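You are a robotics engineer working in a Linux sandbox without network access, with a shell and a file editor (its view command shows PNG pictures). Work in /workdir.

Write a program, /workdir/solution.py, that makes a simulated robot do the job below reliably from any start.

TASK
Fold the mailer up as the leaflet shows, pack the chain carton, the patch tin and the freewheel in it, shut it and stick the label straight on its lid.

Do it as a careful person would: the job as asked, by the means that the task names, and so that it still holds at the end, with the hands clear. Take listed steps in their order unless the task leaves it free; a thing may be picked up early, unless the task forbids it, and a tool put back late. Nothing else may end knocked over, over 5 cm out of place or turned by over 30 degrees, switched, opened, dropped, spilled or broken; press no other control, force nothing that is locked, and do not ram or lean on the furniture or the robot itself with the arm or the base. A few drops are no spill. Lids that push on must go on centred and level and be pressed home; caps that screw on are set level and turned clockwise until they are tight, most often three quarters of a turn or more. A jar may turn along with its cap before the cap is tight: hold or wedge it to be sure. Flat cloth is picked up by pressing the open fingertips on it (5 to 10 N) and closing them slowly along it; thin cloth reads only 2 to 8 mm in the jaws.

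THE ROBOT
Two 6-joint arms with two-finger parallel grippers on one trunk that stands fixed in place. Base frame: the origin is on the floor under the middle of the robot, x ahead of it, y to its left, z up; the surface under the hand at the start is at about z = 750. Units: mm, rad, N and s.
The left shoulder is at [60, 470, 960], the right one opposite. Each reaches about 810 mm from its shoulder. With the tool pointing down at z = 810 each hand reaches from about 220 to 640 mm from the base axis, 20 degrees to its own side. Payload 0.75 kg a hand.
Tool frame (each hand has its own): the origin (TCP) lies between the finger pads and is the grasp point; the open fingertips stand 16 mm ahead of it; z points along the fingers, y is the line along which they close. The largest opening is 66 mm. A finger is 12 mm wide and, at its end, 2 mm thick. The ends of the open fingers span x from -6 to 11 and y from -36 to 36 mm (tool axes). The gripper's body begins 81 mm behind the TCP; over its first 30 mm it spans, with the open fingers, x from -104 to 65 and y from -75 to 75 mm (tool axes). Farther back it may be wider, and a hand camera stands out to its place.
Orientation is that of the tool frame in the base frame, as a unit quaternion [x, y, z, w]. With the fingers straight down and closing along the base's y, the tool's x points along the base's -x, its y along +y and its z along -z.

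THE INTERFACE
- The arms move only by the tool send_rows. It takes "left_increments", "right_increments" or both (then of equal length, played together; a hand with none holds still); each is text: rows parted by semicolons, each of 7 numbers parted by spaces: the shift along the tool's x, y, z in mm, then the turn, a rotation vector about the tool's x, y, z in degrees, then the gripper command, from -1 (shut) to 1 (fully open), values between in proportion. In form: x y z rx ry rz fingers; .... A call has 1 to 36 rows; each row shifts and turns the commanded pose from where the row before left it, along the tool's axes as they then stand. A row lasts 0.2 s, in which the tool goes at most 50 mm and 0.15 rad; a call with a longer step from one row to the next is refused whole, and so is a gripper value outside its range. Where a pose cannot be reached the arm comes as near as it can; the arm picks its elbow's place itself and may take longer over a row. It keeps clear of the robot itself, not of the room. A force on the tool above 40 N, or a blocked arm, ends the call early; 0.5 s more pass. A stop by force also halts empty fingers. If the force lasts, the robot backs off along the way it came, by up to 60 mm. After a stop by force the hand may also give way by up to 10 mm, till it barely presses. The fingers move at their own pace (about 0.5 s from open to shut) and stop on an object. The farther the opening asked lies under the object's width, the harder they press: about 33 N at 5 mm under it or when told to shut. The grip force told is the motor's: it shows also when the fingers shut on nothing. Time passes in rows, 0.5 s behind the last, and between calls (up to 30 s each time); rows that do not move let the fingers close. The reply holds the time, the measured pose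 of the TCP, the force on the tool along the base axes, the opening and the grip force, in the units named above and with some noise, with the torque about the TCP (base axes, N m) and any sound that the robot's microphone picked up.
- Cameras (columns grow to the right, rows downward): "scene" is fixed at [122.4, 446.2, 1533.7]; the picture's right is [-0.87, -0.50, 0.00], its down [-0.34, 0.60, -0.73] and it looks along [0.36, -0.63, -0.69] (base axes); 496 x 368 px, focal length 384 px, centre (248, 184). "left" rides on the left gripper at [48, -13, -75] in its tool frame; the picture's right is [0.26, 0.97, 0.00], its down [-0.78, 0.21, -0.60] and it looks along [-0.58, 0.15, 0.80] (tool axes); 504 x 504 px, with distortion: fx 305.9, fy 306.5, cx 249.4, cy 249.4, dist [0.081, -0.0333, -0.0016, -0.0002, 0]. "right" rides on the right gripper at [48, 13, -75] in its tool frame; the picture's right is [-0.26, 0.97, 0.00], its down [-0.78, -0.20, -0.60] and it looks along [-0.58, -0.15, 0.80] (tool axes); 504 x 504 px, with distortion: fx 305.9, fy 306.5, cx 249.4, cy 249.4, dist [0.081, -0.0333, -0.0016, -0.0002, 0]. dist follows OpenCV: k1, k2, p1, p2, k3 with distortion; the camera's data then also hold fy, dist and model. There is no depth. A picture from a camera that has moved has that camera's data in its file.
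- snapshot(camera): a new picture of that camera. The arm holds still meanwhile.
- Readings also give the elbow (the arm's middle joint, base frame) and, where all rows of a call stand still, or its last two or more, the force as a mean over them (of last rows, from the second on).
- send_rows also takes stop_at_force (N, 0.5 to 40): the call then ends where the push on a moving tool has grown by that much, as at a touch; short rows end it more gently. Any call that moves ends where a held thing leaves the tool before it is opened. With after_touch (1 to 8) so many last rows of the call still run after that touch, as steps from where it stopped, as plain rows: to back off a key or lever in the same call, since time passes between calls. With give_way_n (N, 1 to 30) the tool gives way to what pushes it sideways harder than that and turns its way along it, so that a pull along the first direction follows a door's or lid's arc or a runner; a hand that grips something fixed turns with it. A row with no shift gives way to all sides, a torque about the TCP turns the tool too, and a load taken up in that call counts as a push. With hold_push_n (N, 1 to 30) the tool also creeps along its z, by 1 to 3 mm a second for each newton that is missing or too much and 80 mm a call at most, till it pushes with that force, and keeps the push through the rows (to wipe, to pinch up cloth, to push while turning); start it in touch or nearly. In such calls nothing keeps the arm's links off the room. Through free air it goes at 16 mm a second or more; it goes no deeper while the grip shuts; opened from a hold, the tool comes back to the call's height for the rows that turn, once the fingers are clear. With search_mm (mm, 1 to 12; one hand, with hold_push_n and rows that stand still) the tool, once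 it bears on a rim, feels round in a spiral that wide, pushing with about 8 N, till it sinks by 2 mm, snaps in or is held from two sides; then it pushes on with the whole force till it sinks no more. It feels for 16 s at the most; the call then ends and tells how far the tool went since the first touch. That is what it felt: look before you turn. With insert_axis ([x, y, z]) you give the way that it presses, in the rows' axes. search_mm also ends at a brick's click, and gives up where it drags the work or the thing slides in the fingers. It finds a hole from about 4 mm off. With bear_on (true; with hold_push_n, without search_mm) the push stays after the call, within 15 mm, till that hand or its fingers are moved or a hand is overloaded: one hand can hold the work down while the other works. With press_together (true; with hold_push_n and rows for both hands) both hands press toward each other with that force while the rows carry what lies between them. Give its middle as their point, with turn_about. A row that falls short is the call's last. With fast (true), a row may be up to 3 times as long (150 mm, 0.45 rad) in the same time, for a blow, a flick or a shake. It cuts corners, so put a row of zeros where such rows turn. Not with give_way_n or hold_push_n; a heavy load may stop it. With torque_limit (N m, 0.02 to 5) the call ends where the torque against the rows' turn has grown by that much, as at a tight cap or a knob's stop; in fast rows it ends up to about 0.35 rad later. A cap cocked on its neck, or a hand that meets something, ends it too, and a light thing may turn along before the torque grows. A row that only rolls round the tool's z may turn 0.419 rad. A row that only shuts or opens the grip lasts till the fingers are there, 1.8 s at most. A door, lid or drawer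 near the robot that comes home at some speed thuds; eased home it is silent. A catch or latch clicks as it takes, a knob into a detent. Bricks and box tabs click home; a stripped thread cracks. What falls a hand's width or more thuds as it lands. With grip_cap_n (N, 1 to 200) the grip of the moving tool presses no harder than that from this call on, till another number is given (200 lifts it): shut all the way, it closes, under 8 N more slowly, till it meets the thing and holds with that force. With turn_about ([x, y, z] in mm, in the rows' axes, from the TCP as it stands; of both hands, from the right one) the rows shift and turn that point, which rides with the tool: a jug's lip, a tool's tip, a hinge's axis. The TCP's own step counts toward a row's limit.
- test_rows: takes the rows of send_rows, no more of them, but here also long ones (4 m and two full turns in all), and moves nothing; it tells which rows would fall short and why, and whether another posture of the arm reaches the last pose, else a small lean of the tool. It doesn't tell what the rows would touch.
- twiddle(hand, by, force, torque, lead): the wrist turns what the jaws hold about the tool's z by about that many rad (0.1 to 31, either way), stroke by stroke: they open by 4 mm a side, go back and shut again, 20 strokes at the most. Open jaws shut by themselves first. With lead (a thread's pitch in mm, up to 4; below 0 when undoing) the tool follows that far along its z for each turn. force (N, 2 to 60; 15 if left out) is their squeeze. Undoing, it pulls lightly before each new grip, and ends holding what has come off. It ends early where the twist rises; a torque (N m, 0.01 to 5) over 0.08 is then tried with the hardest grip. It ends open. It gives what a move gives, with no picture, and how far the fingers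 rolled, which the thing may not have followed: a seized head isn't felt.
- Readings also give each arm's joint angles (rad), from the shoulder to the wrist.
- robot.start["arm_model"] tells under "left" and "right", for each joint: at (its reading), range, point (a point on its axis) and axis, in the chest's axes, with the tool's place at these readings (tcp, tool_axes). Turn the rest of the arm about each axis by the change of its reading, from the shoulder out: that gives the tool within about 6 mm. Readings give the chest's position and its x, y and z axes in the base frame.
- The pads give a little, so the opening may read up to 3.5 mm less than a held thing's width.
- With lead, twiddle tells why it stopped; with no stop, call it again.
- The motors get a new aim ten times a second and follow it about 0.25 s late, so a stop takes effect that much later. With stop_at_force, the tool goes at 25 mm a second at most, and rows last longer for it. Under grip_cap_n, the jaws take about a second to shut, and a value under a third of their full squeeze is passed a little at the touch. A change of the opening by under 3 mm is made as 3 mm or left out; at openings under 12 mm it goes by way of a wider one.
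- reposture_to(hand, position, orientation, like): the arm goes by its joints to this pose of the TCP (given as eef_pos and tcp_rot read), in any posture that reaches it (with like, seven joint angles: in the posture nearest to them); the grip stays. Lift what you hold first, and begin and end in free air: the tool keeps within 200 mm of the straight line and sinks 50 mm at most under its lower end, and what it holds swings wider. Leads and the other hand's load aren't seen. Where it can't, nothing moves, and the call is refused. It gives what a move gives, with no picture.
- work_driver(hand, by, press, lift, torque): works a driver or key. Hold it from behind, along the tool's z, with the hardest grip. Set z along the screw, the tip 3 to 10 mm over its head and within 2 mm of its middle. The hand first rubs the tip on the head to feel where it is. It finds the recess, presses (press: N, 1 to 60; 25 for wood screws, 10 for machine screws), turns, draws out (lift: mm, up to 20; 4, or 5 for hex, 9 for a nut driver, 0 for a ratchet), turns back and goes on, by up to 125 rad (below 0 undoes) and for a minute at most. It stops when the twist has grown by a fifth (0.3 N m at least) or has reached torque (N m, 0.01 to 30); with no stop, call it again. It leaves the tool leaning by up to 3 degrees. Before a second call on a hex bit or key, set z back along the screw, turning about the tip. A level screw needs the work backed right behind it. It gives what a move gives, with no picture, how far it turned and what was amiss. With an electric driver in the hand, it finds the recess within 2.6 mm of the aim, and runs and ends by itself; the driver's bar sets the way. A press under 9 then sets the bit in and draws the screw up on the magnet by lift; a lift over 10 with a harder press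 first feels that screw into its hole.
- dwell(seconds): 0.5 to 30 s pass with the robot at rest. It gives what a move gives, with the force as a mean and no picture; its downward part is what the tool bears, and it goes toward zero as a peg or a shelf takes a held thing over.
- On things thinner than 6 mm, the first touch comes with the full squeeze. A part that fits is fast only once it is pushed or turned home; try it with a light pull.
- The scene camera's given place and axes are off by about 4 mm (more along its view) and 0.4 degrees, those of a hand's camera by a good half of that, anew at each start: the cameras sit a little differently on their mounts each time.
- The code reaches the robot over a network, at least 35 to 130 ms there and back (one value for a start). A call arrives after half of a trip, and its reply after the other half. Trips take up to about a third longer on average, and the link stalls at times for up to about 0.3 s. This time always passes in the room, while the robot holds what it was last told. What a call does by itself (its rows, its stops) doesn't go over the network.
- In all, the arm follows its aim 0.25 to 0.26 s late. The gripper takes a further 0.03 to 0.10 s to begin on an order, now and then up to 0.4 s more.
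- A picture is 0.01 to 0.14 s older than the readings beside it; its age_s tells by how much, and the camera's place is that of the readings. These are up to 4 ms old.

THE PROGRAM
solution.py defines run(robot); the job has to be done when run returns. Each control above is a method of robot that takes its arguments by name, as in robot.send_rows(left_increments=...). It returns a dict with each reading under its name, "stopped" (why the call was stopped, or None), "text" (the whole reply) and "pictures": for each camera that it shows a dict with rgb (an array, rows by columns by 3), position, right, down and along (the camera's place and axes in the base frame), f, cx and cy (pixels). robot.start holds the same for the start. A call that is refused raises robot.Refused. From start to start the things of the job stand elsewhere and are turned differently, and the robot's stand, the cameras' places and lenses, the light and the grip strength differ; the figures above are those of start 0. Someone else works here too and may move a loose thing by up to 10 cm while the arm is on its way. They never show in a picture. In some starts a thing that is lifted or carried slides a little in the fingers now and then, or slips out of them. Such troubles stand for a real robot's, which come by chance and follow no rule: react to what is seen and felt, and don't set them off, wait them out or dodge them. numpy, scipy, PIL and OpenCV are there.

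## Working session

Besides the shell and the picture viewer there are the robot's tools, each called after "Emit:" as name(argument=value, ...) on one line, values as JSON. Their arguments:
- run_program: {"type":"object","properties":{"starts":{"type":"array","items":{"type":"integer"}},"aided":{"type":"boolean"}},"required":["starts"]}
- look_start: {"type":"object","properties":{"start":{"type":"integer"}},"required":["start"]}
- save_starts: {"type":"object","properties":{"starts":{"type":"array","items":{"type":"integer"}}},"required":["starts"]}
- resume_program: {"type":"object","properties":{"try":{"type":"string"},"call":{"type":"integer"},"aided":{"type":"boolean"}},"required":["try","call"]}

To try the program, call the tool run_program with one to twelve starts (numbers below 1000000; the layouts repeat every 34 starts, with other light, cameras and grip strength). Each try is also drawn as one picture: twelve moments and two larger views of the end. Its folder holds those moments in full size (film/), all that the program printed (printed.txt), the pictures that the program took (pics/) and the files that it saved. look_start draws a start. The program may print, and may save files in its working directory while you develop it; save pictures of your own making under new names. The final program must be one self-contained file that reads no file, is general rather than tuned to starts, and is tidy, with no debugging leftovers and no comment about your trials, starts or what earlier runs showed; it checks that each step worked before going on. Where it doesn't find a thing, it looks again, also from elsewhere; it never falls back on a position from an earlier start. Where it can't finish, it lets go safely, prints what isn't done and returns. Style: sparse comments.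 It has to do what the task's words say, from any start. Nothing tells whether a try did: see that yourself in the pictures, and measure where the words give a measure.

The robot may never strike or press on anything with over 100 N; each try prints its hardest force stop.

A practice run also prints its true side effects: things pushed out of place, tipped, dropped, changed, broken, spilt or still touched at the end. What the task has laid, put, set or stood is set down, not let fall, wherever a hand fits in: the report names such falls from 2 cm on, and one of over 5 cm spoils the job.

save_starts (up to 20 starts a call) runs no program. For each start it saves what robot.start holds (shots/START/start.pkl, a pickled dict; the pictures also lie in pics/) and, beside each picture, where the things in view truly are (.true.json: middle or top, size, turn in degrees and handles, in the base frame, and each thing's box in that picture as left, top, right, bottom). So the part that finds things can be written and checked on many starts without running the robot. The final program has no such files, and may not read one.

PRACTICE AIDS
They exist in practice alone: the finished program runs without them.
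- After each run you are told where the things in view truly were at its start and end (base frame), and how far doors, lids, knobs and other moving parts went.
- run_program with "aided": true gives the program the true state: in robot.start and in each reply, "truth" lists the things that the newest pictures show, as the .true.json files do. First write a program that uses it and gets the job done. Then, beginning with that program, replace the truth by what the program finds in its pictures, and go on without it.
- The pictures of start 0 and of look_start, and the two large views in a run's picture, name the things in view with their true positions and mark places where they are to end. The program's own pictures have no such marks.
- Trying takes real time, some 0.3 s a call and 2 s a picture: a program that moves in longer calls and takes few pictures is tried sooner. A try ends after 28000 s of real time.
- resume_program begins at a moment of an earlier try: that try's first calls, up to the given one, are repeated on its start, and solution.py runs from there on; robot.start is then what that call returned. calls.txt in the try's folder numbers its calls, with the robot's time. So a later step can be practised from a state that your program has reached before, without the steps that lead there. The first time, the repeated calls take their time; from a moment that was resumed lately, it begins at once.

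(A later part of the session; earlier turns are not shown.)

Emit:
run_program(starts=[306,307,308,309,310,311,312,313,314,315,316,317])

```text
start 306: the program ran to its end; ended at 1323 s after 473 calls; force stops 0; side effects: none; picture: runs/136_start306/film.png
truly, at the start (base frame, mm): mailer middle [432.0, -256.0, 751.0], turned -90.0 degrees; chain carton middle [341.0, 152.0, 759.0], turned -83.0 degrees; mailer inside top [436.0, -256.0, 753.0], turned -90.0 degrees; patch tin middle [535.0, 88.0, 758.0], turned 38.0 degrees; freewheel middle [519.0, -24.0, 758.0], turned 11.0 degrees; label middle [598.0, -476.0, 825.0], turned -91.0 degrees; mailer left inner wall middle [431.0, -62.0, 751.0], turned to 0.0 degrees (shut 90.0, open 0.0); mailer left wall top middle [431.0, -96.0, 751.0], turned to 0.0 degrees (shut 90.0, open 0.0); mailer left front ear middle [345.0, -141.0, 751.0], turned to -0.0 degrees (shut 90.0, open 0.0); mailer left outer wall middle [432.0, -131.0, 751.0], turned to -0.0 degrees (shut 90.0, open 0.0); mailer left back ear middle [518.0, -141.0, 751.0], turned to 0.0 degrees (shut 90.0, open 0.0); mailer right front ear middle [345.0, -371.0, 751.0], turned to -0.0 degrees (shut 90.0, open 0.0); mailer front wall middle [344.0, -256.0, 751.0], turned to 0.0 degrees (shut 90.0, open 0.0); mailer right outer wall middle [432.0, -381.0, 751.0], turned to -0.0 degrees (shut 90.0, open 0.0); mailer right wall top middle [432.0, -416.0, 751.0], turned to 0.0 degrees (shut 90.0, open 0.0); mailer right inner wall middle [432.0, -450.0, 751.0], turned to 0.0 degrees (shut 90.0, open 0.0)
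truly, at the end (base frame, mm): mailer middle [365.0, -43.0, 751.0], turned -91.0 degrees; chain carton middle [364.0, -45.0, 779.0], turned 89.0 degrees; patch tin middle [367.0, -13.0, 761.0], turned 178.0 degrees; freewheel middle [367.0, -81.0, 761.0], turned -117.0 degrees; label middle [598.0, -476.0, 825.0], turned -91.0 degrees; mailer right lid wing middle [376.0, -129.0, 856.0], turned to 79.9 degrees (shut 90.0, open 0.0); mailer right wall top middle [364.0, -133.0, 815.0], turned to 87.2 degrees (shut 90.0, open 0.0); mailer right outer wall middle [363.0, -136.0, 783.0], turned to 89.6 degrees (shut 90.0, open 0.0); mailer right inner wall middle [364.0, -129.0, 784.0], turned to 92.2 degrees (shut 90.0, open 0.0); mailer right front ear middle [332.0, -132.0, 782.0], turned to 89.5 degrees (shut 90.0, open 0.0); mailer tuck flap middle [348.0, -42.0, 919.0], turned to 57.9 degrees (shut 90.0, open 0.0); mailer lid middle [398.0, -43.0, 865.0], turned to 22.9 degrees (shut 90.0, open 0.0); mailer left lid wing middle [378.0, 36.0, 856.0], turned to 98.3 degrees (shut 90.0, open 0.0); mailer left wall top middle [367.0, 47.0, 815.0], turned to 88.6 degrees (shut 90.0, open 0.0); mailer left outer wall middle [367.0, 51.0, 783.0], turned to 89.6 degrees (shut 90.0, open 0.0); mailer left front ear middle [335.0, 48.0, 782.0], turned to 89.5 degrees (shut 90.0, open 0.0)
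truly, parts that move: mailer left inner wall turns from 90 (shut) to 0 (open) degrees: 0 at the start, 0 to 111.5 on the way, 90.8 at the end; mailer left wall top turns from 90 (shut) to 0 (open) degrees: 0 at the start, -0.1 to 98.3 on the way, 88.6 at the end; mailer left front ear turns from 90 (shut) to 0 (open) degrees: -0 at the start, -55.3 to 151.4 on the way, 89.5 at the end; mailer left outer wall turns from 90 (shut) to 0 (open) degrees: -0 at the start, -0 to 90.4 on the way, 89.6 at the end; mailer left back ear turns from 90 (shut) to 0 (open) degrees: 0 at the start, 0 to 172 on the way, 89.5 at the end; mailer right front ear turns from 90 (shut) to 0 (open) degrees: -0 at the start, -54.2 to 153 on the way, 89.5 at the end; mailer front wall turns from 90 (shut) to 0 (open) degrees: 0 at the start, -0.1 to 153.7 on the way, 89.6 at the end; mailer right outer wall turns from 90 (shut) to 0 (open) degrees: -0 at the start, -0.1 to 91 on the way, 89.6 at the end
Trying again: the freewheel is no longer where it was.
Stopped, as 'tuple' object is not callable. Not done: the mailer is not shut, not labelled.

start 307: the program ran to its end; ended at 1162 s after 429 calls; force stops 0; side effects: none; picture: runs/136_start307/film.png
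truly, at the start (base frame, mm): mailer middle [314.0, -102.0, 751.0], turned -92.0 degrees; chain carton middle [556.0, 174.0, 759.0], turned 26.0 degrees; mailer inside top [318.0, -102.0, 753.0], turned -92.0 degrees; patch tin middle [273.0, 184.0, 758.0], turned 103.0 degrees; freewheel middle [395.0, 204.0, 758.0], turned 118.0 degrees; label middle [508.0, -374.0, 825.0], turned -80.0 degrees; mailer left inner wall middle [320.0, 92.0, 751.0], turned to 0.0 degrees (shut 90.0, open 0.0); mailer left wall top middle [319.0, 58.0, 751.0], turned to 0.0 degrees (shut 90.0, open 0.0); mailer left outer wall middle [318.0, 23.0, 751.0], turned to -0.0 degrees (shut 90.0, open 0.0); mailer left back ear middle [404.0, 10.0, 751.0], turned to 0.0 degrees (shut 90.0, open 0.0); mailer left front ear middle [231.0, 15.0, 751.0], turned to -0.0 degrees (shut 90.0, open 0.0); mailer right outer wall middle [310.0, -227.0, 751.0], turned to -0.0 degrees (shut 90.0, open 0.0); mailer back wall middle [402.0, -105.0, 751.0], turned to -0.0 degrees (shut 90.0, open 0.0); mailer front wall middle [226.0, -100.0, 751.0], turned to 0.0 degrees (shut 90.0, open 0.0); mailer right back ear middle [397.0, -220.0, 751.0], turned to 0.0 degrees (shut 90.0, open 0.0); mailer right wall top middle [309.0, -262.0, 751.0], turned to 0.0 degrees (shut 90.0, open 0.0)
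truly, at the end (base frame, mm): mailer middle [351.0, -27.0, 751.0], turned -90.0 degrees; chain carton middle [349.0, -28.0, 779.0], turned -90.0 degrees; patch tin middle [356.0, 5.0, 761.0], turned 179.0 degrees; freewheel middle [350.0, -67.0, 761.0], turned 18.0 degrees; label middle [508.0, -374.0, 825.0], turned -80.0 degrees; mailer right lid wing middle [366.0, -114.0, 858.0], turned to 78.2 degrees (shut 90.0, open 0.0); mailer right wall top middle [350.0, -117.0, 815.0], turned to 84.9 degrees (shut 90.0, open 0.0); mailer right outer wall middle [350.0, -121.0, 783.0], turned to 89.6 degrees (shut 90.0, open 0.0); mailer right inner wall middle [351.0, -113.0, 784.0], turned to 94.5 degrees (shut 90.0, open 0.0); mailer right front ear middle [319.0, -117.0, 782.0], turned to 89.5 degrees (shut 90.0, open 0.0); mailer left lid wing middle [366.0, 52.0, 858.0], turned to 96.4 degrees (shut 90.0, open 0.0); mailer tuck flap middle [341.0, -27.0, 923.0], turned to 56.7 degrees (shut 90.0, open 0.0); mailer left wall top middle [351.0, 63.0, 815.0], turned to 82.7 degrees (shut 90.0, open 0.0); mailer lid middle [388.0, -27.0, 866.0], turned to 19.9 degrees (shut 90.0, open 0.0); mailer left outer wall middle [351.0, 66.0, 783.0], turned to 89.6 degrees (shut 90.0, open 0.0); mailer left inner wall middle [351.0, 59.0, 784.0], turned to 96.6 degrees (shut 90.0, open 0.0)
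truly, parts that move: mailer left inner wall turns from 90 (shut) to 0 (open) degrees: 0 at the start, 0 to 106.5 on the way, 96.6 at the end; mailer left wall top turns from 90 (shut) to 0 (open) degrees: 0 at the start, -0.1 to 98.3 on the way, 82.7 at the end; mailer left outer wall turns from 90 (shut) to 0 (open) degrees: -0 at the start, -0 to 90.5 on the way, 89.6 at the end; mailer left back ear turns from 90 (shut) to 0 (open) degrees: 0 at the start, 0 to 172 on the way, 89.5 at the end; mailer left front ear turns from 90 (shut) to 0 (open) degrees: -0 at the start, -56.5 to 153.3 on the way, 89.5 at the end; mailer right outer wall turns from 90 (shut) to 0 (open) degrees: -0 at the start, -0 to 91 on the way, 89.6 at the end; mailer back wall turns from 90 (shut) to 0 (open) degrees: -0 at the start, -0.1 to 91.2 on the way, 91.2 at the end; mailer front wall turns from 90 (shut) to 0 (open) degrees: 0 at the start, 0 to 154 on the way, 89.6 at the end
Stopped, as 'tuple' object is not callable. Not done: the mailer is not shut, not labelled.

start 308: the program ran to its end; ended at 1190 s after 429 calls; force stops 0; side effects: none; picture: runs/136_start308/film.png
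truly, at the start (base frame, mm): mailer middle [324.0, -147.0, 751.0], turned -121.0 degrees; chain carton middle [341.0, 189.0, 759.0], turned 117.0 degrees; mailer inside top [328.0, -149.0, 753.0], turned -121.0 degrees; patch tin middle [461.0, 279.0, 758.0], turned 153.0 degrees; freewheel middle [591.0, 78.0, 758.0], turned -110.0 degrees; label middle [531.0, -399.0, 825.0], turned -118.0 degrees; mailer back wall middle [400.0, -192.0, 751.0], turned to -0.0 degrees (shut 90.0, open 0.0); mailer right back ear middle [340.0, -290.0, 751.0], turned to 0.0 degrees (shut 90.0, open 0.0); mailer right outer wall middle [260.0, -254.0, 751.0], turned to -0.0 degrees (shut 90.0, open 0.0); mailer lid middle [474.0, -236.0, 751.0], turned to -0.0 degrees (shut 90.0, open 0.0); mailer right lid wing middle [421.0, -326.0, 751.0], turned to 0.0 degrees (shut 90.0, open 0.0); mailer right wall top middle [242.0, -284.0, 751.0], turned to 0.0 degrees (shut 90.0, open 0.0); mailer left front ear middle [308.0, -3.0, 751.0], turned to -0.0 degrees (shut 90.0, open 0.0); mailer left back ear middle [457.0, -92.0, 751.0], turned to 0.0 degrees (shut 90.0, open 0.0); mailer front wall middle [249.0, -102.0, 751.0], turned to 0.0 degrees (shut 90.0, open 0.0); mailer right inner wall middle [225.0, -313.0, 751.0], turned to 0.0 degrees (shut 90.0, open 0.0)
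truly, at the end (base frame, mm): mailer middle [358.0, -24.0, 751.0], turned -89.0 degrees; chain carton middle [355.0, -24.0, 779.0], turned -92.0 degrees; patch tin middle [362.0, 9.0, 761.0], turned -1.0 degrees; freewheel middle [360.0, -63.0, 761.0], turned -139.0 degrees; label middle [531.0, -399.0, 825.0], turned -118.0 degrees; mailer right lid wing middle [367.0, -109.0, 852.0], turned to 84.2 degrees (shut 90.0, open 0.0); mailer right wall top middle [359.0, -115.0, 815.0], turned to 85.5 degrees (shut 90.0, open 0.0); mailer right outer wall middle [359.0, -118.0, 783.0], turned to 89.6 degrees (shut 90.0, open 0.0); mailer right inner wall middle [359.0, -111.0, 784.0], turned to 93.8 degrees (shut 90.0, open 0.0); mailer right front ear middle [327.0, -115.0, 782.0], turned to 89.5 degrees (shut 90.0, open 0.0); mailer left lid wing middle [365.0, 55.0, 852.0], turned to 96.1 degrees (shut 90.0, open 0.0); mailer left wall top middle [357.0, 66.0, 814.0], turned to 91.1 degrees (shut 90.0, open 0.0); mailer tuck flap middle [332.0, -25.0, 912.0], turned to 57.1 degrees (shut 90.0, open 0.0); mailer left outer wall middle [357.0, 69.0, 783.0], turned to 89.6 degrees (shut 90.0, open 0.0); mailer left front ear middle [326.0, 65.0, 782.0], turned to 89.5 degrees (shut 90.0, open 0.0); mailer left inner wall middle [357.0, 62.0, 783.0], turned to 88.2 degrees (shut 90.0, open 0.0)
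truly, parts that move: mailer back wall turns from 90 (shut) to 0 (open) degrees: -0 at the start, -0 to 91.2 on the way, 91.2 at the end; mailer right back ear turns from 90 (shut) to 0 (open) degrees: 0 at the start, -0.1 to 172 on the way, 89.7 at the end; mailer right outer wall turns from 90 (shut) to 0 (open) degrees: -0 at the start, -0 to 91 on the way, 89.6 at the end; mailer lid turns from 90 (shut) to 0 (open) degrees: -0 at the start, -57.2 to 52.3 on the way, 40 at the end; mailer right lid wing turns from 90 (shut) to 0 (open) degrees: 0 at the start, -4.6 to 103.4 on the way, 84.2 at the end; mailer right wall top turns from 90 (shut) to 0 (open) degrees: 0 at the start, 0 to 98.2 on the way, 85.5 at the end; mailer left front ear turns from 90 (shut) to 0 (open) degrees: -0 at the start, -55.1 to 152.6 on the way, 89.5 at the end; mailer left back ear turns from 90 (shut) to 0 (open) degrees: 0 at the start, 0 to 172 on the way, 89.5 at the end
Stopped, as 'tuple' object is not callable. Not done: the mailer is not shut, not labelled.

start 309: the program ran to its end; ended at 1189 s after 443 calls; force stops 0; side effects: none; picture: runs/136_start309/film.png
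truly, at the start (base frame, mm): mailer middle [313.0, -152.0, 751.0], turned -100.0 degrees; chain carton middle [395.0, 330.0, 759.0], turned 9.0 degrees; mailer inside top [317.0, -153.0, 753.0], turned -100.0 degrees; patch tin middle [409.0, 183.0, 758.0], turned 2.0 degrees; freewheel middle [481.0, 107.0, 758.0], turned -78.0 degrees; label middle [481.0, -437.0, 825.0], turned -127.0 degrees; mailer left inner wall middle [348.0, 39.0, 751.0], turned to 0.0 degrees (shut 90.0, open 0.0); mailer left wall top middle [342.0, 5.0, 751.0], turned to 0.0 degrees (shut 90.0, open 0.0); mailer left outer wall middle [336.0, -29.0, 751.0], turned to -0.0 degrees (shut 90.0, open 0.0); mailer left front ear middle [249.0, -24.0, 751.0], turned to -0.0 degrees (shut 90.0, open 0.0); mailer left back ear middle [419.0, -55.0, 751.0], turned to 0.0 degrees (shut 90.0, open 0.0); mailer right back ear middle [378.0, -281.0, 751.0], turned to 0.0 degrees (shut 90.0, open 0.0); mailer back wall middle [400.0, -168.0, 751.0], turned to -0.0 degrees (shut 90.0, open 0.0); mailer right outer wall middle [291.0, -275.0, 751.0], turned to -0.0 degrees (shut 90.0, open 0.0); mailer right wall top middle [284.0, -309.0, 751.0], turned to 0.0 degrees (shut 90.0, open 0.0); mailer right lid wing middle [466.0, -287.0, 751.0], turned to 0.0 degrees (shut 90.0, open 0.0)
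truly, at the end (base frame, mm): mailer middle [350.0, -41.0, 751.0], turned -89.0 degrees; chain carton middle [346.0, -40.0, 779.0], turned 90.0 degrees; mailer inside top [354.0, -41.0, 753.0], turned -89.0 degrees; freewheel middle [350.0, -81.0, 761.0], turned -171.0 degrees; label middle [481.0, -437.0, 825.0], turned -127.0 degrees; mailer right lid wing middle [360.0, -125.0, 851.0], turned to 84.3 degrees (shut 90.0, open 0.0); mailer right wall top middle [352.0, -132.0, 815.0], turned to 85.9 degrees (shut 90.0, open 0.0); mailer right outer wall middle [352.0, -135.0, 783.0], turned to 89.6 degrees (shut 90.0, open 0.0); mailer right inner wall middle [352.0, -128.0, 784.0], turned to 93.4 degrees (shut 90.0, open 0.0); mailer right front ear middle [320.0, -132.0, 782.0], turned to 89.5 degrees (shut 90.0, open 0.0); mailer tuck flap middle [324.0, -42.0, 912.0], turned to 56.6 degrees (shut 90.0, open 0.0); mailer lid middle [378.0, -41.0, 862.0], turned to 28.3 degrees (shut 90.0, open 0.0); mailer left lid wing middle [357.0, 39.0, 851.0], turned to 94.4 degrees (shut 90.0, open 0.0); mailer left wall top middle [349.0, 49.0, 815.0], turned to 86.4 degrees (shut 90.0, open 0.0); mailer left outer wall middle [349.0, 52.0, 783.0], turned to 89.6 degrees (shut 90.0, open 0.0); mailer left inner wall middle [349.0, 45.0, 784.0], turned to 92.9 degrees (shut 90.0, open 0.0)
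truly, parts that move: mailer left inner wall turns from 90 (shut) to 0 (open) degrees: 0 at the start, 0 to 111.3 on the way, 92.9 at the end; mailer left wall top turns from 90 (shut) to 0 (open) degrees: 0 at the start, -0.1 to 98.3 on the way, 86.4 at the end; mailer left outer wall turns from 90 (shut) to 0 (open) degrees: -0 at the start, -0.1 to 90.5 on the way, 89.6 at the end; mailer left front ear turns from 90 (shut) to 0 (open) degrees: -0 at the start, -47.6 to 153.9 on the way, 89.5 at the end; mailer left back ear turns from 90 (shut) to 0 (open) degrees: 0 at the start, 0 to 172 on the way, 89.5 at the end; mailer right back ear turns from 90 (shut) to 0 (open) degrees: 0 at the start, -0.1 to 172 on the way, 89.5 at the end; mailer back wall turns from 90 (shut) to 0 (open) degrees: -0 at the start, -0.1 to 92.4 on the way, 91.1 at the end; mailer right outer wall turns from 90 (shut) to 0 (open) degrees: -0 at the start, -0 to 91 on the way, 89.6 at the end
Trying again: the freewheel is no longer where it was.
Stopped, as 'tuple' object is not callable. Not done: the mailer is not shut, not labelled.

start 310: the program ran to its end; ended at 1256 s after 458 calls; force stops 0; side effects: none; picture: runs/136_start310/film.png
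truly, at the start (base frame, mm): mailer middle [312.0, -130.0, 751.0], turned -68.0 degrees; chain carton middle [549.0, 129.0, 759.0], turned -4.0 degrees; mailer inside top [316.0, -129.0, 753.0], turned -68.0 degrees; patch tin middle [452.0, 244.0, 758.0], turned -100.0 degrees; freewheel middle [339.0, 257.0, 758.0], turned 132.0 degrees; label middle [544.0, -439.0, 825.0], turned -117.0 degrees; mailer back wall middle [394.0, -98.0, 751.0], turned to -0.0 degrees (shut 90.0, open 0.0); mailer front wall middle [231.0, -162.0, 751.0], turned to 0.0 degrees (shut 90.0, open 0.0); mailer right outer wall middle [358.0, -246.0, 751.0], turned to -0.0 degrees (shut 90.0, open 0.0); mailer right back ear middle [435.0, -205.0, 751.0], turned to 0.0 degrees (shut 90.0, open 0.0); mailer left back ear middle [350.0, 9.0, 751.0], turned to 0.0 degrees (shut 90.0, open 0.0); mailer left inner wall middle [241.0, 51.0, 751.0], turned to 0.0 degrees (shut 90.0, open 0.0); mailer left outer wall middle [266.0, -14.0, 751.0], turned to -0.0 degrees (shut 90.0, open 0.0); mailer right front ear middle [274.0, -269.0, 751.0], turned to -0.0 degrees (shut 90.0, open 0.0); mailer left wall top middle [253.0, 19.0, 751.0], turned to 0.0 degrees (shut 90.0, open 0.0); mailer right wall top middle [371.0, -279.0, 751.0], turned to 0.0 degrees (shut 90.0, open 0.0)
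truly, at the end (base frame, mm): mailer middle [364.0, -30.0, 751.0], turned -91.0 degrees; chain carton middle [361.0, -31.0, 779.0], turned 88.0 degrees; patch tin middle [364.0, 1.0, 761.0], turned 178.0 degrees; freewheel middle [364.0, -73.0, 761.0], turned 75.0 degrees; label middle [544.0, -439.0, 825.0], turned -117.0 degrees; mailer right lid wing middle [373.0, -116.0, 855.0], turned to 80.5 degrees (shut 90.0, open 0.0); mailer right wall top middle [362.0, -120.0, 815.0], turned to 89.4 degrees (shut 90.0, open 0.0); mailer right outer wall middle [362.0, -123.0, 783.0], turned to 89.5 degrees (shut 90.0, open 0.0); mailer right inner wall middle [362.0, -116.0, 784.0], turned to 89.9 degrees (shut 90.0, open 0.0); mailer right front ear middle [331.0, -120.0, 782.0], turned to 89.5 degrees (shut 90.0, open 0.0); mailer left lid wing middle [376.0, 48.0, 855.0], turned to 99.2 degrees (shut 90.0, open 0.0); mailer tuck flap middle [344.0, -30.0, 917.0], turned to 57.8 degrees (shut 90.0, open 0.0); mailer left wall top middle [365.0, 60.0, 815.0], turned to 81.1 degrees (shut 90.0, open 0.0); mailer lid middle [395.0, -30.0, 864.0], turned to 24.1 degrees (shut 90.0, open 0.0); mailer left outer wall middle [365.0, 64.0, 783.0], turned to 89.6 degrees (shut 90.0, open 0.0); mailer left front ear middle [334.0, 61.0, 782.0], turned to 89.5 degrees (shut 90.0, open 0.0)
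truly, parts that move: mailer back wall turns from 90 (shut) to 0 (open) degrees: -0 at the start, -0 to 91.2 on the way, 91.2 at the end; mailer front wall turns from 90 (shut) to 0 (open) degrees: 0 at the start, 0 to 158.1 on the way, 89.6 at the end; mailer right outer wall turns from 90 (shut) to 0 (open) degrees: -0 at the start, -0 to 91 on the way, 89.5 at the end; mailer right back ear turns from 90 (shut) to 0 (open) degrees: 0 at the start, -0.1 to 172 on the way, 89.5 at the end; mailer left back ear turns from 90 (shut) to 0 (open) degrees: 0 at the start, -0.1 to 172 on the way, 89.5 at the end; mailer left inner wall turns from 90 (shut) to 0 (open) degrees: 0 at the start, 0 to 109.2 on the way, 98.2 at the end; mailer left outer wall turns from 90 (shut) to 0 (open) degrees: -0 at the start, -0 to 90.6 on the way, 89.6 at the end; mailer right front ear turns from 90 (shut) to 0 (open) degrees: -0 at the start, -68.7 to 152 on the way, 89.5 at the end
Trying again: the front has sprung back.
Stopped, as 'tuple' object is not callable. Not done: the mailer is not shut, not labelled.

start 311: the program ran to its end; ended at 1287 s after 482 calls; force stops 0; side effects: none; picture: runs/136_start311/film.png
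truly, at the start (base frame, mm): mailer middle [263.0, -184.0, 751.0], turned -101.0 degrees; chain carton middle [583.0, 156.0, 759.0], turned -55.0 degrees; mailer inside top [267.0, -185.0, 753.0], turned -101.0 degrees; patch tin middle [458.0, 130.0, 758.0], turned -125.0 degrees; freewheel middle [241.0, 92.0, 758.0], turned 60.0 degrees; label middle [386.0, -462.0, 825.0], turned -100.0 degrees; mailer left inner wall middle [300.0, 6.0, 751.0], turned to 0.0 degrees (shut 90.0, open 0.0); mailer left wall top middle [293.0, -27.0, 751.0], turned to 0.0 degrees (shut 90.0, open 0.0); mailer left outer wall middle [286.0, -62.0, 751.0], turned to -0.0 degrees (shut 90.0, open 0.0); mailer left back ear middle [370.0, -88.0, 751.0], turned to 0.0 degrees (shut 90.0, open 0.0); mailer left front ear middle [199.0, -55.0, 751.0], turned to -0.0 degrees (shut 90.0, open 0.0); mailer left lid wing middle [454.0, -114.0, 751.0], turned to 0.0 degrees (shut 90.0, open 0.0); mailer right back ear middle [326.0, -314.0, 751.0], turned to 0.0 degrees (shut 90.0, open 0.0); mailer right lid wing middle [414.0, -321.0, 751.0], turned to 0.0 degrees (shut 90.0, open 0.0); label feeder middle [426.0, -469.0, 787.0], turned -100.0 degrees; mailer right outer wall middle [239.0, -307.0, 751.0], turned to -0.0 degrees (shut 90.0, open 0.0)
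truly, at the end (base frame, mm): mailer middle [368.0, -27.0, 751.0], turned -87.0 degrees; chain carton middle [364.0, -31.0, 779.0], turned -89.0 degrees; mailer inside top [372.0, -27.0, 753.0], turned -87.0 degrees; patch tin middle [371.0, 5.0, 761.0], turned -178.0 degrees; freewheel middle [370.0, -67.0, 761.0], turned 8.0 degrees; label middle [386.0, -462.0, 825.0], turned -100.0 degrees; mailer right lid wing middle [382.0, -112.0, 854.0], turned to 82.5 degrees (shut 90.0, open 0.0); mailer right wall top middle [372.0, -118.0, 815.0], turned to 87.5 degrees (shut 90.0, open 0.0); mailer right outer wall middle [372.0, -121.0, 783.0], turned to 89.5 degrees (shut 90.0, open 0.0); mailer right front ear middle [341.0, -119.0, 782.0], turned to 89.5 degrees (shut 90.0, open 0.0); mailer right inner wall middle [372.0, -114.0, 784.0], turned to 91.9 degrees (shut 90.0, open 0.0); mailer left lid wing middle [375.0, 52.0, 854.0], turned to 98.5 degrees (shut 90.0, open 0.0); mailer tuck flap middle [347.0, -28.0, 916.0], turned to 57.7 degrees (shut 90.0, open 0.0); mailer left wall top middle [364.0, 63.0, 815.0], turned to 83.7 degrees (shut 90.0, open 0.0); mailer lid middle [399.0, -26.0, 864.0], turned to 25.0 degrees (shut 90.0, open 0.0); mailer left outer wall middle [364.0, 66.0, 783.0], turned to 89.6 degrees (shut 90.0, open 0.0)
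truly, parts that move: mailer left inner wall turns from 90 (shut) to 0 (open) degrees: 0 at the start, -0.1 to 109.7 on the way, 95.6 at the end; mailer left wall top turns from 90 (shut) to 0 (open) degrees: 0 at the start, -0.1 to 98.2 on the way, 83.7 at the end; mailer left outer wall turns from 90 (shut) to 0 (open) degrees: -0 at the start, -0 to 90.5 on the way, 89.6 at the end; mailer left back ear turns from 90 (shut) to 0 (open) degrees: 0 at the start, 0 to 172 on the way, 89.5 at the end; mailer left front ear turns from 90 (shut) to 0 (open) degrees: -0 at the start, -51.6 to 152.6 on the way, 89.5 at the end; mailer left lid wing turns from 90 (shut) to 0 (open) degrees: 0 at the start, -0.3 to 164.6 on the way, 98.5 at the end; mailer right back ear turns from 90 (shut) to 0 (open) degrees: 0 at the start, -0.1 to 172 on the way, 89.5 at the end; mailer right lid wing turns from 90 (shut) to 0 (open) degrees: 0 at the start, -4.9 to 101.4 on the way, 82.5 at the end
Trying again: the right outer has sprung back.
Trying again: the freewheel is no longer where it was.
Stopped, as 'tuple' object is not callable. Not done: the mailer is not shut, not labelled.

start 312: the program ran to its end; ended at 892 s after 338 calls; force stops 0; side effects: none; picture: runs/136_start312/film.png
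truly, at the start (base frame, mm): mailer middle [386.0, -155.0, 751.0], turned -93.0 degrees; chain carton middle [546.0, 124.0, 759.0], turned -148.0 degrees; mailer inside top [390.0, -155.0, 753.0], turned -93.0 degrees; patch tin middle [636.0, 250.0, 758.0], turned 63.0 degrees; freewheel middle [388.0, 163.0, 758.0], turned -174.0 degrees; label middle [401.0, -515.0, 825.0], turned -99.0 degrees; mailer left inner wall middle [396.0, 39.0, 751.0], turned to 0.0 degrees (shut 90.0, open 0.0); mailer left wall top middle [394.0, 5.0, 751.0], turned to 0.0 degrees (shut 90.0, open 0.0); mailer left front ear middle [305.0, -36.0, 751.0], turned to -0.0 degrees (shut 90.0, open 0.0); mailer left outer wall middle [392.0, -30.0, 751.0], turned to -0.0 degrees (shut 90.0, open 0.0); mailer left back ear middle [478.0, -45.0, 751.0], turned to 0.0 degrees (shut 90.0, open 0.0); mailer front wall middle [298.0, -150.0, 751.0], turned to 0.0 degrees (shut 90.0, open 0.0); mailer right front ear middle [293.0, -265.0, 751.0], turned to -0.0 degrees (shut 90.0, open 0.0); mailer right outer wall middle [379.0, -280.0, 751.0], turned to -0.0 degrees (shut 90.0, open 0.0); mailer back wall middle [474.0, -159.0, 751.0], turned to -0.0 degrees (shut 90.0, open 0.0); mailer right wall top middle [377.0, -315.0, 751.0], turned to 0.0 degrees (shut 90.0, open 0.0)
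truly, at the end (base frame, mm): mailer middle [356.0, -30.0, 752.0], turned -90.0 degrees; chain carton middle [439.0, 292.0, 759.0], turned 179.0 degrees; mailer inside top [360.0, -30.0, 753.0], turned -90.0 degrees; patch tin middle [636.0, 250.0, 758.0], turned 63.0 degrees; freewheel middle [555.0, 279.0, 758.0], turned -164.0 degrees; label middle [401.0, -515.0, 825.0], turned -99.0 degrees; mailer right inner wall middle [357.0, -206.0, 790.0], turned to 57.4 degrees (shut 90.0, open 0.0); mailer right wall top middle [357.0, -190.0, 762.0], turned to -0.5 degrees (shut 90.0, open 0.0); mailer right outer wall middle [357.0, -155.0, 756.0], turned to 8.7 degrees (shut 90.0, open 0.0); mailer right front ear middle [324.0, -120.0, 783.0], turned to 90.2 degrees (shut 90.0, open 0.0); mailer left inner wall middle [356.0, 164.0, 752.0], turned to -0.0 degrees (shut 90.0, open 0.0); mailer left wall top middle [356.0, 129.0, 752.0], turned to -0.1 degrees (shut 90.0, open 0.0); mailer right back ear middle [443.0, -115.0, 776.0], turned to 101.5 degrees (shut 90.0, open 0.0); mailer left outer wall middle [356.0, 95.0, 752.0], turned to 0.1 degrees (shut 90.0, open 0.0); mailer left front ear middle [323.0, 59.0, 783.0], turned to 89.8 degrees (shut 90.0, open 0.0); mailer left back ear middle [443.0, 55.0, 776.0], turned to 101.7 degrees (shut 90.0, open 0.0)
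truly, parts that move: mailer left inner wall turns from 90 (shut) to 0 (open) degrees: 0 at the start, 0 to 0.1 on the way, -0 at the end; mailer left wall top turns from 90 (shut) to 0 (open) degrees: 0 at the start, -0.1 to 0 on the way, -0.1 at the end; mailer left front ear turns from 90 (shut) to 0 (open) degrees: -0 at the start, -64.2 to 151.2 on the way, 89.8 at the end; mailer left outer wall turns from 90 (shut) to 0 (open) degrees: -0 at the start, -0 to 0.6 on the way, 0.1 at the end; mailer left back ear turns from 90 (shut) to 0 (open) degrees: 0 at the start, 0 to 172 on the way, 101.7 at the end; mailer front wall turns from 90 (shut) to 0 (open) degrees: 0 at the start, -0.3 to 156.4 on the way, 87.1 at the end; mailer right front ear turns from 90 (shut) to 0 (open) degrees: -0 at the start, -63.5 to 151.4 on the way, 90.2 at the end; mailer right outer wall turns from 90 (shut) to 0 (open) degrees: -0 at the start, -0.1 to 37.1 on the way, 8.7 at the end
Trying again: the right outer has sprung back.
Trying again: the right outer has sprung back.
Trying again: the right outer has sprung back.
Stopped, as the right outer has sprung back. Not done: the mailer is not folded, not packed, not shut, not labelled.

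start 313: the program ran to its end; ended at 1150 s after 415 calls; force stops 0; side effects: none; picture: runs/136_start313/film.png
truly, at the start (base frame, mm): mailer middle [320.0, -212.0, 751.0], turned -122.0 degrees; chain carton middle [524.0, 204.0, 759.0], turned 116.0 degrees; mailer inside top [323.0, -214.0, 753.0], turned -122.0 degrees; patch tin middle [577.0, -25.0, 758.0], turned -35.0 degrees; freewheel middle [402.0, 127.0, 758.0], turned 2.0 degrees; label middle [458.0, -502.0, 825.0], turned -123.0 degrees; mailer back wall middle [395.0, -259.0, 751.0], turned to -0.0 degrees (shut 90.0, open 0.0); mailer lid middle [468.0, -305.0, 751.0], turned to -0.0 degrees (shut 90.0, open 0.0); mailer right back ear middle [332.0, -356.0, 751.0], turned to 0.0 degrees (shut 90.0, open 0.0); mailer right lid wing middle [412.0, -394.0, 751.0], turned to 0.0 degrees (shut 90.0, open 0.0); mailer left back ear middle [455.0, -161.0, 751.0], turned to 0.0 degrees (shut 90.0, open 0.0); mailer left lid wing middle [524.0, -216.0, 751.0], turned to 0.0 degrees (shut 90.0, open 0.0); mailer tuck flap middle [538.0, -349.0, 751.0], turned to -0.0 degrees (shut 90.0, open 0.0); mailer right outer wall middle [253.0, -318.0, 751.0], turned to -0.0 degrees (shut 90.0, open 0.0); mailer left front ear middle [308.0, -69.0, 751.0], turned to -0.0 degrees (shut 90.0, open 0.0); mailer right wall top middle [235.0, -347.0, 751.0], turned to 0.0 degrees (shut 90.0, open 0.0)
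truly, at the end (base frame, mm): mailer middle [349.0, -50.0, 751.0], turned -91.0 degrees; chain carton middle [347.0, -51.0, 779.0], turned 87.0 degrees; freewheel middle [348.0, -91.0, 761.0], turned -29.0 degrees; label middle [458.0, -502.0, 825.0], turned -123.0 degrees; mailer right lid wing middle [363.0, -138.0, 859.0], turned to 77.8 degrees (shut 90.0, open 0.0); mailer right wall top middle [347.0, -140.0, 815.0], turned to 85.6 degrees (shut 90.0, open 0.0); mailer right outer wall middle [347.0, -144.0, 783.0], turned to 89.6 degrees (shut 90.0, open 0.0); mailer right inner wall middle [347.0, -137.0, 784.0], turned to 93.7 degrees (shut 90.0, open 0.0); mailer right front ear middle [315.0, -140.0, 782.0], turned to 89.5 degrees (shut 90.0, open 0.0); mailer tuck flap middle [341.0, -50.0, 924.0], turned to 57.8 degrees (shut 90.0, open 0.0); mailer lid middle [387.0, -51.0, 866.0], turned to 19.2 degrees (shut 90.0, open 0.0); mailer left lid wing middle [367.0, 28.0, 859.0], turned to 98.5 degrees (shut 90.0, open 0.0); mailer left wall top middle [352.0, 40.0, 815.0], turned to 88.1 degrees (shut 90.0, open 0.0); mailer back wall middle [406.0, -52.0, 783.0], turned to 90.6 degrees (shut 90.0, open 0.0); mailer left outer wall middle [352.0, 43.0, 783.0], turned to 89.6 degrees (shut 90.0, open 0.0); mailer front wall middle [293.0, -49.0, 783.0], turned to 89.6 degrees (shut 90.0, open 0.0)
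truly, parts that move: mailer back wall turns from 90 (shut) to 0 (open) degrees: -0 at the start, -0.1 to 91.2 on the way, 90.6 at the end; mailer lid turns from 90 (shut) to 0 (open) degrees: -0 at the start, -29.6 to 49.1 on the way, 19.2 at the end; mailer right back ear turns from 90 (shut) to 0 (open) degrees: 0 at the start, -0.1 to 172 on the way, 89.5 at the end; mailer right lid wing turns from 90 (shut) to 0 (open) degrees: 0 at the start, -4.6 to 103.8 on the way, 77.8 at the end; mailer left back ear turns from 90 (shut) to 0 (open) degrees: 0 at the start, 0 to 172 on the way, 89.5 at the end; mailer left lid wing turns from 90 (shut) to 0 (open) degrees: 0 at the start, -0.2 to 164.6 on the way, 98.5 at the end; mailer tuck flap turns from 90 (shut) to 0 (open) degrees: -0 at the start, -1.1 to 99.5 on the way, 57.8 at the end; mailer right outer wall turns from 90 (shut) to 0 (open) degrees: -0 at the start, -0.1 to 91 on the way, 89.6 at the end
Stopped, as 'tuple' object is not callable. Not done: the mailer is not shut, not labelled.

start 314: the program ran to its end; ended at 1197 s after 427 calls; force stops 0; side effects: none; picture: runs/136_start314/film.png
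truly, at the start (base frame, mm): mailer middle [315.0, -92.0, 751.0], turned -117.0 degrees; chain carton middle [488.0, 200.0, 759.0], turned 58.0 degrees; mailer inside top [318.0, -94.0, 753.0], turned -117.0 degrees; patch tin middle [517.0, 66.0, 758.0], turned -30.0 degrees; freewheel middle [320.0, 163.0, 758.0], turned -63.0 degrees; label middle [340.0, -441.0, 825.0], turned -107.0 degrees; mailer right back ear middle [341.0, -234.0, 751.0], turned to 0.0 degrees (shut 90.0, open 0.0); mailer right lid wing middle [424.0, -265.0, 751.0], turned to 0.0 degrees (shut 90.0, open 0.0); mailer back wall middle [393.0, -132.0, 751.0], turned to -0.0 degrees (shut 90.0, open 0.0); mailer right outer wall middle [259.0, -204.0, 751.0], turned to -0.0 degrees (shut 90.0, open 0.0); mailer lid middle [471.0, -170.0, 751.0], turned to -0.0 degrees (shut 90.0, open 0.0); mailer right wall top middle [243.0, -235.0, 751.0], turned to 0.0 degrees (shut 90.0, open 0.0); mailer right inner wall middle [228.0, -266.0, 751.0], turned to 0.0 degrees (shut 90.0, open 0.0); mailer tuck flap middle [545.0, -207.0, 751.0], turned to -0.0 degrees (shut 90.0, open 0.0); mailer right front ear middle [186.0, -156.0, 751.0], turned to -0.0 degrees (shut 90.0, open 0.0); mailer left back ear middle [444.0, -28.0, 751.0], turned to 0.0 degrees (shut 90.0, open 0.0)
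truly, at the end (base frame, mm): mailer middle [360.0, -39.0, 751.0], turned -91.0 degrees; chain carton middle [357.0, -37.0, 779.0], turned 88.0 degrees; freewheel middle [361.0, -77.0, 761.0], turned 168.0 degrees; label middle [340.0, -441.0, 825.0], turned -107.0 degrees; mailer right lid wing middle [372.0, -125.0, 858.0], turned to 78.7 degrees (shut 90.0, open 0.0); mailer right wall top middle [358.0, -129.0, 815.0], turned to 85.6 degrees (shut 90.0, open 0.0); mailer right outer wall middle [358.0, -132.0, 783.0], turned to 89.6 degrees (shut 90.0, open 0.0); mailer right inner wall middle [358.0, -125.0, 784.0], turned to 93.7 degrees (shut 90.0, open 0.0); mailer right front ear middle [326.0, -128.0, 782.0], turned to 89.5 degrees (shut 90.0, open 0.0); mailer tuck flap middle [348.0, -38.0, 922.0], turned to 56.9 degrees (shut 90.0, open 0.0); mailer lid middle [396.0, -39.0, 866.0], turned to 20.8 degrees (shut 90.0, open 0.0); mailer left lid wing middle [376.0, 40.0, 858.0], turned to 98.2 degrees (shut 90.0, open 0.0); mailer left wall top middle [363.0, 52.0, 815.0], turned to 83.8 degrees (shut 90.0, open 0.0); label feeder middle [379.0, -453.0, 787.0], turned -107.0 degrees; mailer left outer wall middle [363.0, 55.0, 783.0], turned to 89.6 degrees (shut 90.0, open 0.0); mailer left front ear middle [331.0, 52.0, 782.0], turned to 89.5 degrees (shut 90.0, open 0.0)
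truly, parts that move: mailer right back ear turns from 90 (shut) to 0 (open) degrees: 0 at the start, -0.2 to 172 on the way, 89.5 at the end; mailer right lid wing turns from 90 (shut) to 0 (open) degrees: 0 at the start, -5.4 to 103.2 on the way, 78.7 at the end; mailer back wall turns from 90 (shut) to 0 (open) degrees: -0 at the start, -0.1 to 91.2 on the way, 91.2 at the end; mailer right outer wall turns from 90 (shut) to 0 (open) degrees: -0 at the start, -0 to 91.1 on the way, 89.6 at the end; mailer lid turns from 90 (shut) to 0 (open) degrees: -0 at the start, -31.5 to 48.7 on the way, 20.8 at the end; mailer right wall top turns from 90 (shut) to 0 (open) degrees: 0 at the start, -0.1 to 98.5 on the way, 85.6 at the end; mailer right inner wall turns from 90 (shut) to 0 (open) degrees: 0 at the start, -0.1 to 109.3 on the way, 93.7 at the end; mailer tuck flap turns from 90 (shut) to 0 (open) degrees: -0 at the start, -0 to 97.7 on the way, 56.9 at the end
Trying again: the patch tin is no longer where it was.
Stopped, as 'tuple' object is not callable. Not done: the mailer is not shut, not labelled.

start 315: the program ran to its end; ended at 1179 s after 421 calls; force stops 0; side effects: none; picture: runs/136_start315/film.png
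truly, at the start (base frame, mm): mailer middle [317.0, -195.0, 751.0], turned -67.0 degrees; chain carton middle [437.0, 179.0, 759.0], turned 87.0 degrees; mailer inside top [320.0, -193.0, 753.0], turned -67.0 degrees; patch tin middle [600.0, 212.0, 758.0], turned 48.0 degrees; freewheel middle [271.0, 243.0, 758.0], turned 180.0 degrees; label middle [492.0, -417.0, 825.0], turned -124.0 degrees; mailer right back ear middle [441.0, -267.0, 751.0], turned to 0.0 degrees (shut 90.0, open 0.0); mailer right outer wall middle [365.0, -310.0, 751.0], turned to -0.0 degrees (shut 90.0, open 0.0); mailer right wall top middle [379.0, -342.0, 751.0], turned to 0.0 degrees (shut 90.0, open 0.0); mailer right inner wall middle [392.0, -374.0, 751.0], turned to 0.0 degrees (shut 90.0, open 0.0); mailer back wall middle [398.0, -160.0, 751.0], turned to -0.0 degrees (shut 90.0, open 0.0); mailer right lid wing middle [519.0, -224.0, 751.0], turned to 0.0 degrees (shut 90.0, open 0.0); label feeder middle [525.0, -440.0, 787.0], turned -124.0 degrees; mailer lid middle [478.0, -127.0, 751.0], turned to -0.0 degrees (shut 90.0, open 0.0); mailer front wall middle [236.0, -229.0, 751.0], turned to 0.0 degrees (shut 90.0, open 0.0); mailer left inner wall middle [242.0, -16.0, 751.0], turned to 0.0 degrees (shut 90.0, open 0.0)
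truly, at the end (base frame, mm): mailer middle [352.0, -36.0, 751.0], turned -91.0 degrees; chain carton middle [350.0, -34.0, 779.0], turned -91.0 degrees; freewheel middle [350.0, -75.0, 761.0], turned 22.0 degrees; label middle [492.0, -417.0, 825.0], turned -124.0 degrees; mailer right lid wing middle [366.0, -123.0, 859.0], turned to 78.0 degrees (shut 90.0, open 0.0); mailer right wall top middle [350.0, -127.0, 815.0], turned to 83.5 degrees (shut 90.0, open 0.0); mailer right outer wall middle [350.0, -130.0, 783.0], turned to 89.6 degrees (shut 90.0, open 0.0); mailer right inner wall middle [351.0, -123.0, 784.0], turned to 95.8 degrees (shut 90.0, open 0.0); mailer right front ear middle [319.0, -126.0, 782.0], turned to 89.5 degrees (shut 90.0, open 0.0); mailer tuck flap middle [343.0, -36.0, 924.0], turned to 58.2 degrees (shut 90.0, open 0.0); mailer lid middle [389.0, -37.0, 866.0], turned to 19.1 degrees (shut 90.0, open 0.0); mailer left lid wing middle [369.0, 43.0, 859.0], turned to 96.7 degrees (shut 90.0, open 0.0); mailer left wall top middle [353.0, 54.0, 815.0], turned to 86.6 degrees (shut 90.0, open 0.0); mailer left outer wall middle [353.0, 57.0, 783.0], turned to 89.6 degrees (shut 90.0, open 0.0); mailer left inner wall middle [353.0, 50.0, 784.0], turned to 92.7 degrees (shut 90.0, open 0.0); mailer left front ear middle [322.0, 54.0, 782.0], turned to 89.5 degrees (shut 90.0, open 0.0)
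truly, parts that move: mailer right back ear turns from 90 (shut) to 0 (open) degrees: 0 at the start, -0.1 to 172 on the way, 89.5 at the end; mailer right outer wall turns from 90 (shut) to 0 (open) degrees: -0 at the start, -0 to 91 on the way, 89.6 at the end; mailer right wall top turns from 90 (shut) to 0 (open) degrees: 0 at the start, 0 to 98.3 on the way, 83.5 at the end; mailer right inner wall turns from 90 (shut) to 0 (open) degrees: 0 at the start, 0 to 111.7 on the way, 95.8 at the end; mailer back wall turns from 90 (shut) to 0 (open) degrees: -0 at the start, -0.1 to 91.2 on the way, 91.2 at the end; mailer right lid wing turns from 90 (shut) to 0 (open) degrees: 0 at the start, -5 to 104.1 on the way, 78 at the end; mailer lid turns from 90 (shut) to 0 (open) degrees: -0 at the start, -57.6 to 48.1 on the way, 19.1 at the end; mailer front wall turns from 90 (shut) to 0 (open) degrees: 0 at the start, 0 to 149 on the way, 89.6 at the end
Stopped, as 'tuple' object is not callable. Not done: the mailer is not shut, not labelled.

start 316: the program ran to its end; ended at 1208 s after 440 calls; force stops 0; side effects: none; picture: runs/136_start316/film.png
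truly, at the start (base frame, mm): mailer middle [394.0, -172.0, 751.0], turned -108.0 degrees; chain carton middle [502.0, 275.0, 759.0], turned 35.0 degrees; mailer inside top [398.0, -173.0, 753.0], turned -108.0 degrees; patch tin middle [572.0, 72.0, 758.0], turned -176.0 degrees; freewheel middle [360.0, 173.0, 758.0], turned -152.0 degrees; label middle [541.0, -463.0, 825.0], turned -59.0 degrees; mailer left front ear middle [347.0, -36.0, 751.0], turned to -0.0 degrees (shut 90.0, open 0.0); mailer left inner wall middle [453.0, 13.0, 751.0], turned to 0.0 degrees (shut 90.0, open 0.0); mailer left wall top middle [443.0, -20.0, 751.0], turned to 0.0 degrees (shut 90.0, open 0.0); mailer left outer wall middle [432.0, -53.0, 751.0], turned to -0.0 degrees (shut 90.0, open 0.0); mailer front wall middle [310.0, -145.0, 751.0], turned to 0.0 degrees (shut 90.0, open 0.0); mailer left back ear middle [512.0, -89.0, 751.0], turned to 0.0 degrees (shut 90.0, open 0.0); mailer right front ear middle [276.0, -255.0, 751.0], turned to -0.0 degrees (shut 90.0, open 0.0); mailer right outer wall middle [356.0, -291.0, 751.0], turned to -0.0 degrees (shut 90.0, open 0.0); mailer right wall top middle [345.0, -324.0, 751.0], turned to 0.0 degrees (shut 90.0, open 0.0); mailer back wall middle [478.0, -199.0, 751.0], turned to -0.0 degrees (shut 90.0, open 0.0)
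truly, at the end (base frame, mm): mailer middle [364.0, -24.0, 751.0], turned -89.0 degrees; chain carton middle [362.0, -25.0, 779.0], turned 91.0 degrees; patch tin middle [367.0, 6.0, 761.0], turned 180.0 degrees; freewheel middle [364.0, -65.0, 761.0], turned 54.0 degrees; label middle [541.0, -463.0, 825.0], turned -59.0 degrees; mailer right lid wing middle [379.0, -110.0, 857.0], turned to 79.4 degrees (shut 90.0, open 0.0); mailer right wall top middle [366.0, -114.0, 815.0], turned to 85.2 degrees (shut 90.0, open 0.0); mailer right outer wall middle [366.0, -118.0, 783.0], turned to 89.6 degrees (shut 90.0, open 0.0); mailer right front ear middle [334.0, -115.0, 782.0], turned to 89.5 degrees (shut 90.0, open 0.0); mailer right inner wall middle [366.0, -110.0, 784.0], turned to 94.1 degrees (shut 90.0, open 0.0); mailer left lid wing middle [376.0, 56.0, 857.0], turned to 95.9 degrees (shut 90.0, open 0.0); mailer left wall top middle [363.0, 66.0, 814.0], turned to 91.1 degrees (shut 90.0, open 0.0); mailer tuck flap middle [350.0, -24.0, 921.0], turned to 56.2 degrees (shut 90.0, open 0.0); mailer lid middle [399.0, -24.0, 865.0], turned to 21.9 degrees (shut 90.0, open 0.0); mailer left outer wall middle [363.0, 69.0, 783.0], turned to 89.6 degrees (shut 90.0, open 0.0); mailer left front ear middle [332.0, 66.0, 782.0], turned to 89.5 degrees (shut 90.0, open 0.0)
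truly, parts that move: mailer left front ear turns from 90 (shut) to 0 (open) degrees: -0 at the start, -50.3 to 152.1 on the way, 89.5 at the end; mailer left inner wall turns from 90 (shut) to 0 (open) degrees: 0 at the start, 0 to 110.7 on the way, 88.2 at the end; mailer left wall top turns from 90 (shut) to 0 (open) degrees: 0 at the start, -0.1 to 98.2 on the way, 91.1 at the end; mailer left outer wall turns from 90 (shut) to 0 (open) degrees: -0 at the start, -0 to 90.4 on the way, 89.6 at the end; mailer front wall turns from 90 (shut) to 0 (open) degrees: 0 at the start, -0.1 to 152.2 on the way, 89.6 at the end; mailer left back ear turns from 90 (shut) to 0 (open) degrees: 0 at the start, 0 to 172 on the way, 89.5 at the end; mailer right front ear turns from 90 (shut) to 0 (open) degrees: -0 at the start, -49 to 151.5 on the way, 89.5 at the end; mailer right outer wall turns from 90 (shut) to 0 (open) degrees: -0 at the start, -0.1 to 91 on the way, 89.6 at the end
Trying again: the freewheel is no longer where it was.
Stopped, as 'tuple' object is not callable. Not done: the mailer is not shut, not labelled.

start 317: the program ran to its end; ended at 1150 s after 423 calls; force stops 0; side effects: none; picture: runs/136_start317/film.png
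truly, at the start (base frame, mm): mailer middle [331.0, -121.0, 751.0], turned -123.0 degrees; chain carton middle [504.0, 131.0, 759.0], turned 36.0 degrees; mailer inside top [334.0, -123.0, 753.0], turned -123.0 degrees; patch tin middle [378.0, 319.0, 758.0], turned -6.0 degrees; freewheel middle [378.0, 174.0, 758.0], turned -16.0 degrees; label middle [430.0, -452.0, 825.0], turned -61.0 degrees; mailer back wall middle [405.0, -169.0, 751.0], turned to -0.0 degrees (shut 90.0, open 0.0); mailer right back ear middle [341.0, -265.0, 751.0], turned to 0.0 degrees (shut 90.0, open 0.0); mailer lid middle [477.0, -216.0, 751.0], turned to -0.0 degrees (shut 90.0, open 0.0); mailer right outer wall middle [263.0, -226.0, 751.0], turned to -0.0 degrees (shut 90.0, open 0.0); mailer right lid wing middle [420.0, -305.0, 751.0], turned to 0.0 degrees (shut 90.0, open 0.0); mailer left back ear middle [466.0, -72.0, 751.0], turned to 0.0 degrees (shut 90.0, open 0.0); mailer right wall top middle [244.0, -255.0, 751.0], turned to 0.0 degrees (shut 90.0, open 0.0); mailer front wall middle [257.0, -73.0, 751.0], turned to 0.0 degrees (shut 90.0, open 0.0); mailer left outer wall middle [399.0, -16.0, 751.0], turned to -0.0 degrees (shut 90.0, open 0.0); mailer left lid wing middle [535.0, -128.0, 751.0], turned to 0.0 degrees (shut 90.0, open 0.0)
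truly, at the end (base frame, mm): mailer middle [366.0, -30.0, 751.0], turned -94.0 degrees; chain carton middle [363.0, -31.0, 779.0], turned 87.0 degrees; freewheel middle [364.0, -69.0, 761.0], turned -47.0 degrees; label middle [430.0, -452.0, 825.0], turned -61.0 degrees; mailer right lid wing middle [377.0, -119.0, 860.0], turned to 75.7 degrees (shut 90.0, open 0.0); mailer right wall top middle [360.0, -120.0, 815.0], turned to 83.5 degrees (shut 90.0, open 0.0); mailer right outer wall middle [360.0, -124.0, 783.0], turned to 89.6 degrees (shut 90.0, open 0.0); mailer right inner wall middle [360.0, -117.0, 784.0], turned to 95.8 degrees (shut 90.0, open 0.0); mailer right front ear middle [328.0, -118.0, 782.0], turned to 89.5 degrees (shut 90.0, open 0.0); mailer tuck flap middle [360.0, -30.0, 926.0], turned to 56.8 degrees (shut 90.0, open 0.0); mailer left lid wing middle [387.0, 48.0, 860.0], turned to 96.2 degrees (shut 90.0, open 0.0); mailer left wall top middle [371.0, 60.0, 815.0], turned to 81.3 degrees (shut 90.0, open 0.0); mailer lid middle [404.0, -33.0, 867.0], turned to 17.9 degrees (shut 90.0, open 0.0); mailer left outer wall middle [372.0, 63.0, 783.0], turned to 89.6 degrees (shut 90.0, open 0.0); mailer left front ear middle [340.0, 61.0, 782.0], turned to 89.5 degrees (shut 90.0, open 0.0); label feeder middle [465.0, -432.0, 787.0], turned -61.0 degrees
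truly, parts that move: mailer back wall turns from 90 (shut) to 0 (open) degrees: -0 at the start, -0.1 to 91.2 on the way, 91.2 at the end; mailer right back ear turns from 90 (shut) to 0 (open) degrees: 0 at the start, -0.1 to 172 on the way, 89.5 at the end; mailer lid turns from 90 (shut) to 0 (open) degrees: -0 at the start, -30.9 to 48.9 on the way, 17.9 at the end; mailer right outer wall turns from 90 (shut) to 0 (open) degrees: -0 at the start, -0.1 to 91 on the way, 89.6 at the end; mailer right lid wing turns from 90 (shut) to 0 (open) degrees: 0 at the start, -4.9 to 107.4 on the way, 75.7 at the end; mailer left back ear turns from 90 (shut) to 0 (open) degrees: 0 at the start, 0 to 172 on the way, 89.5 at the end; mailer right wall top turns from 90 (shut) to 0 (open) degrees: 0 at the start, -1.1 to 98.2 on the way, 83.5 at the end; mailer front wall turns from 90 (shut) to 0 (open) degrees: 0 at the start, 0 to 153.1 on the way, 89.6 at the end
Stopped, as 'tuple' object is not callable. Not done: the mailer is not shut, not labelled.
```

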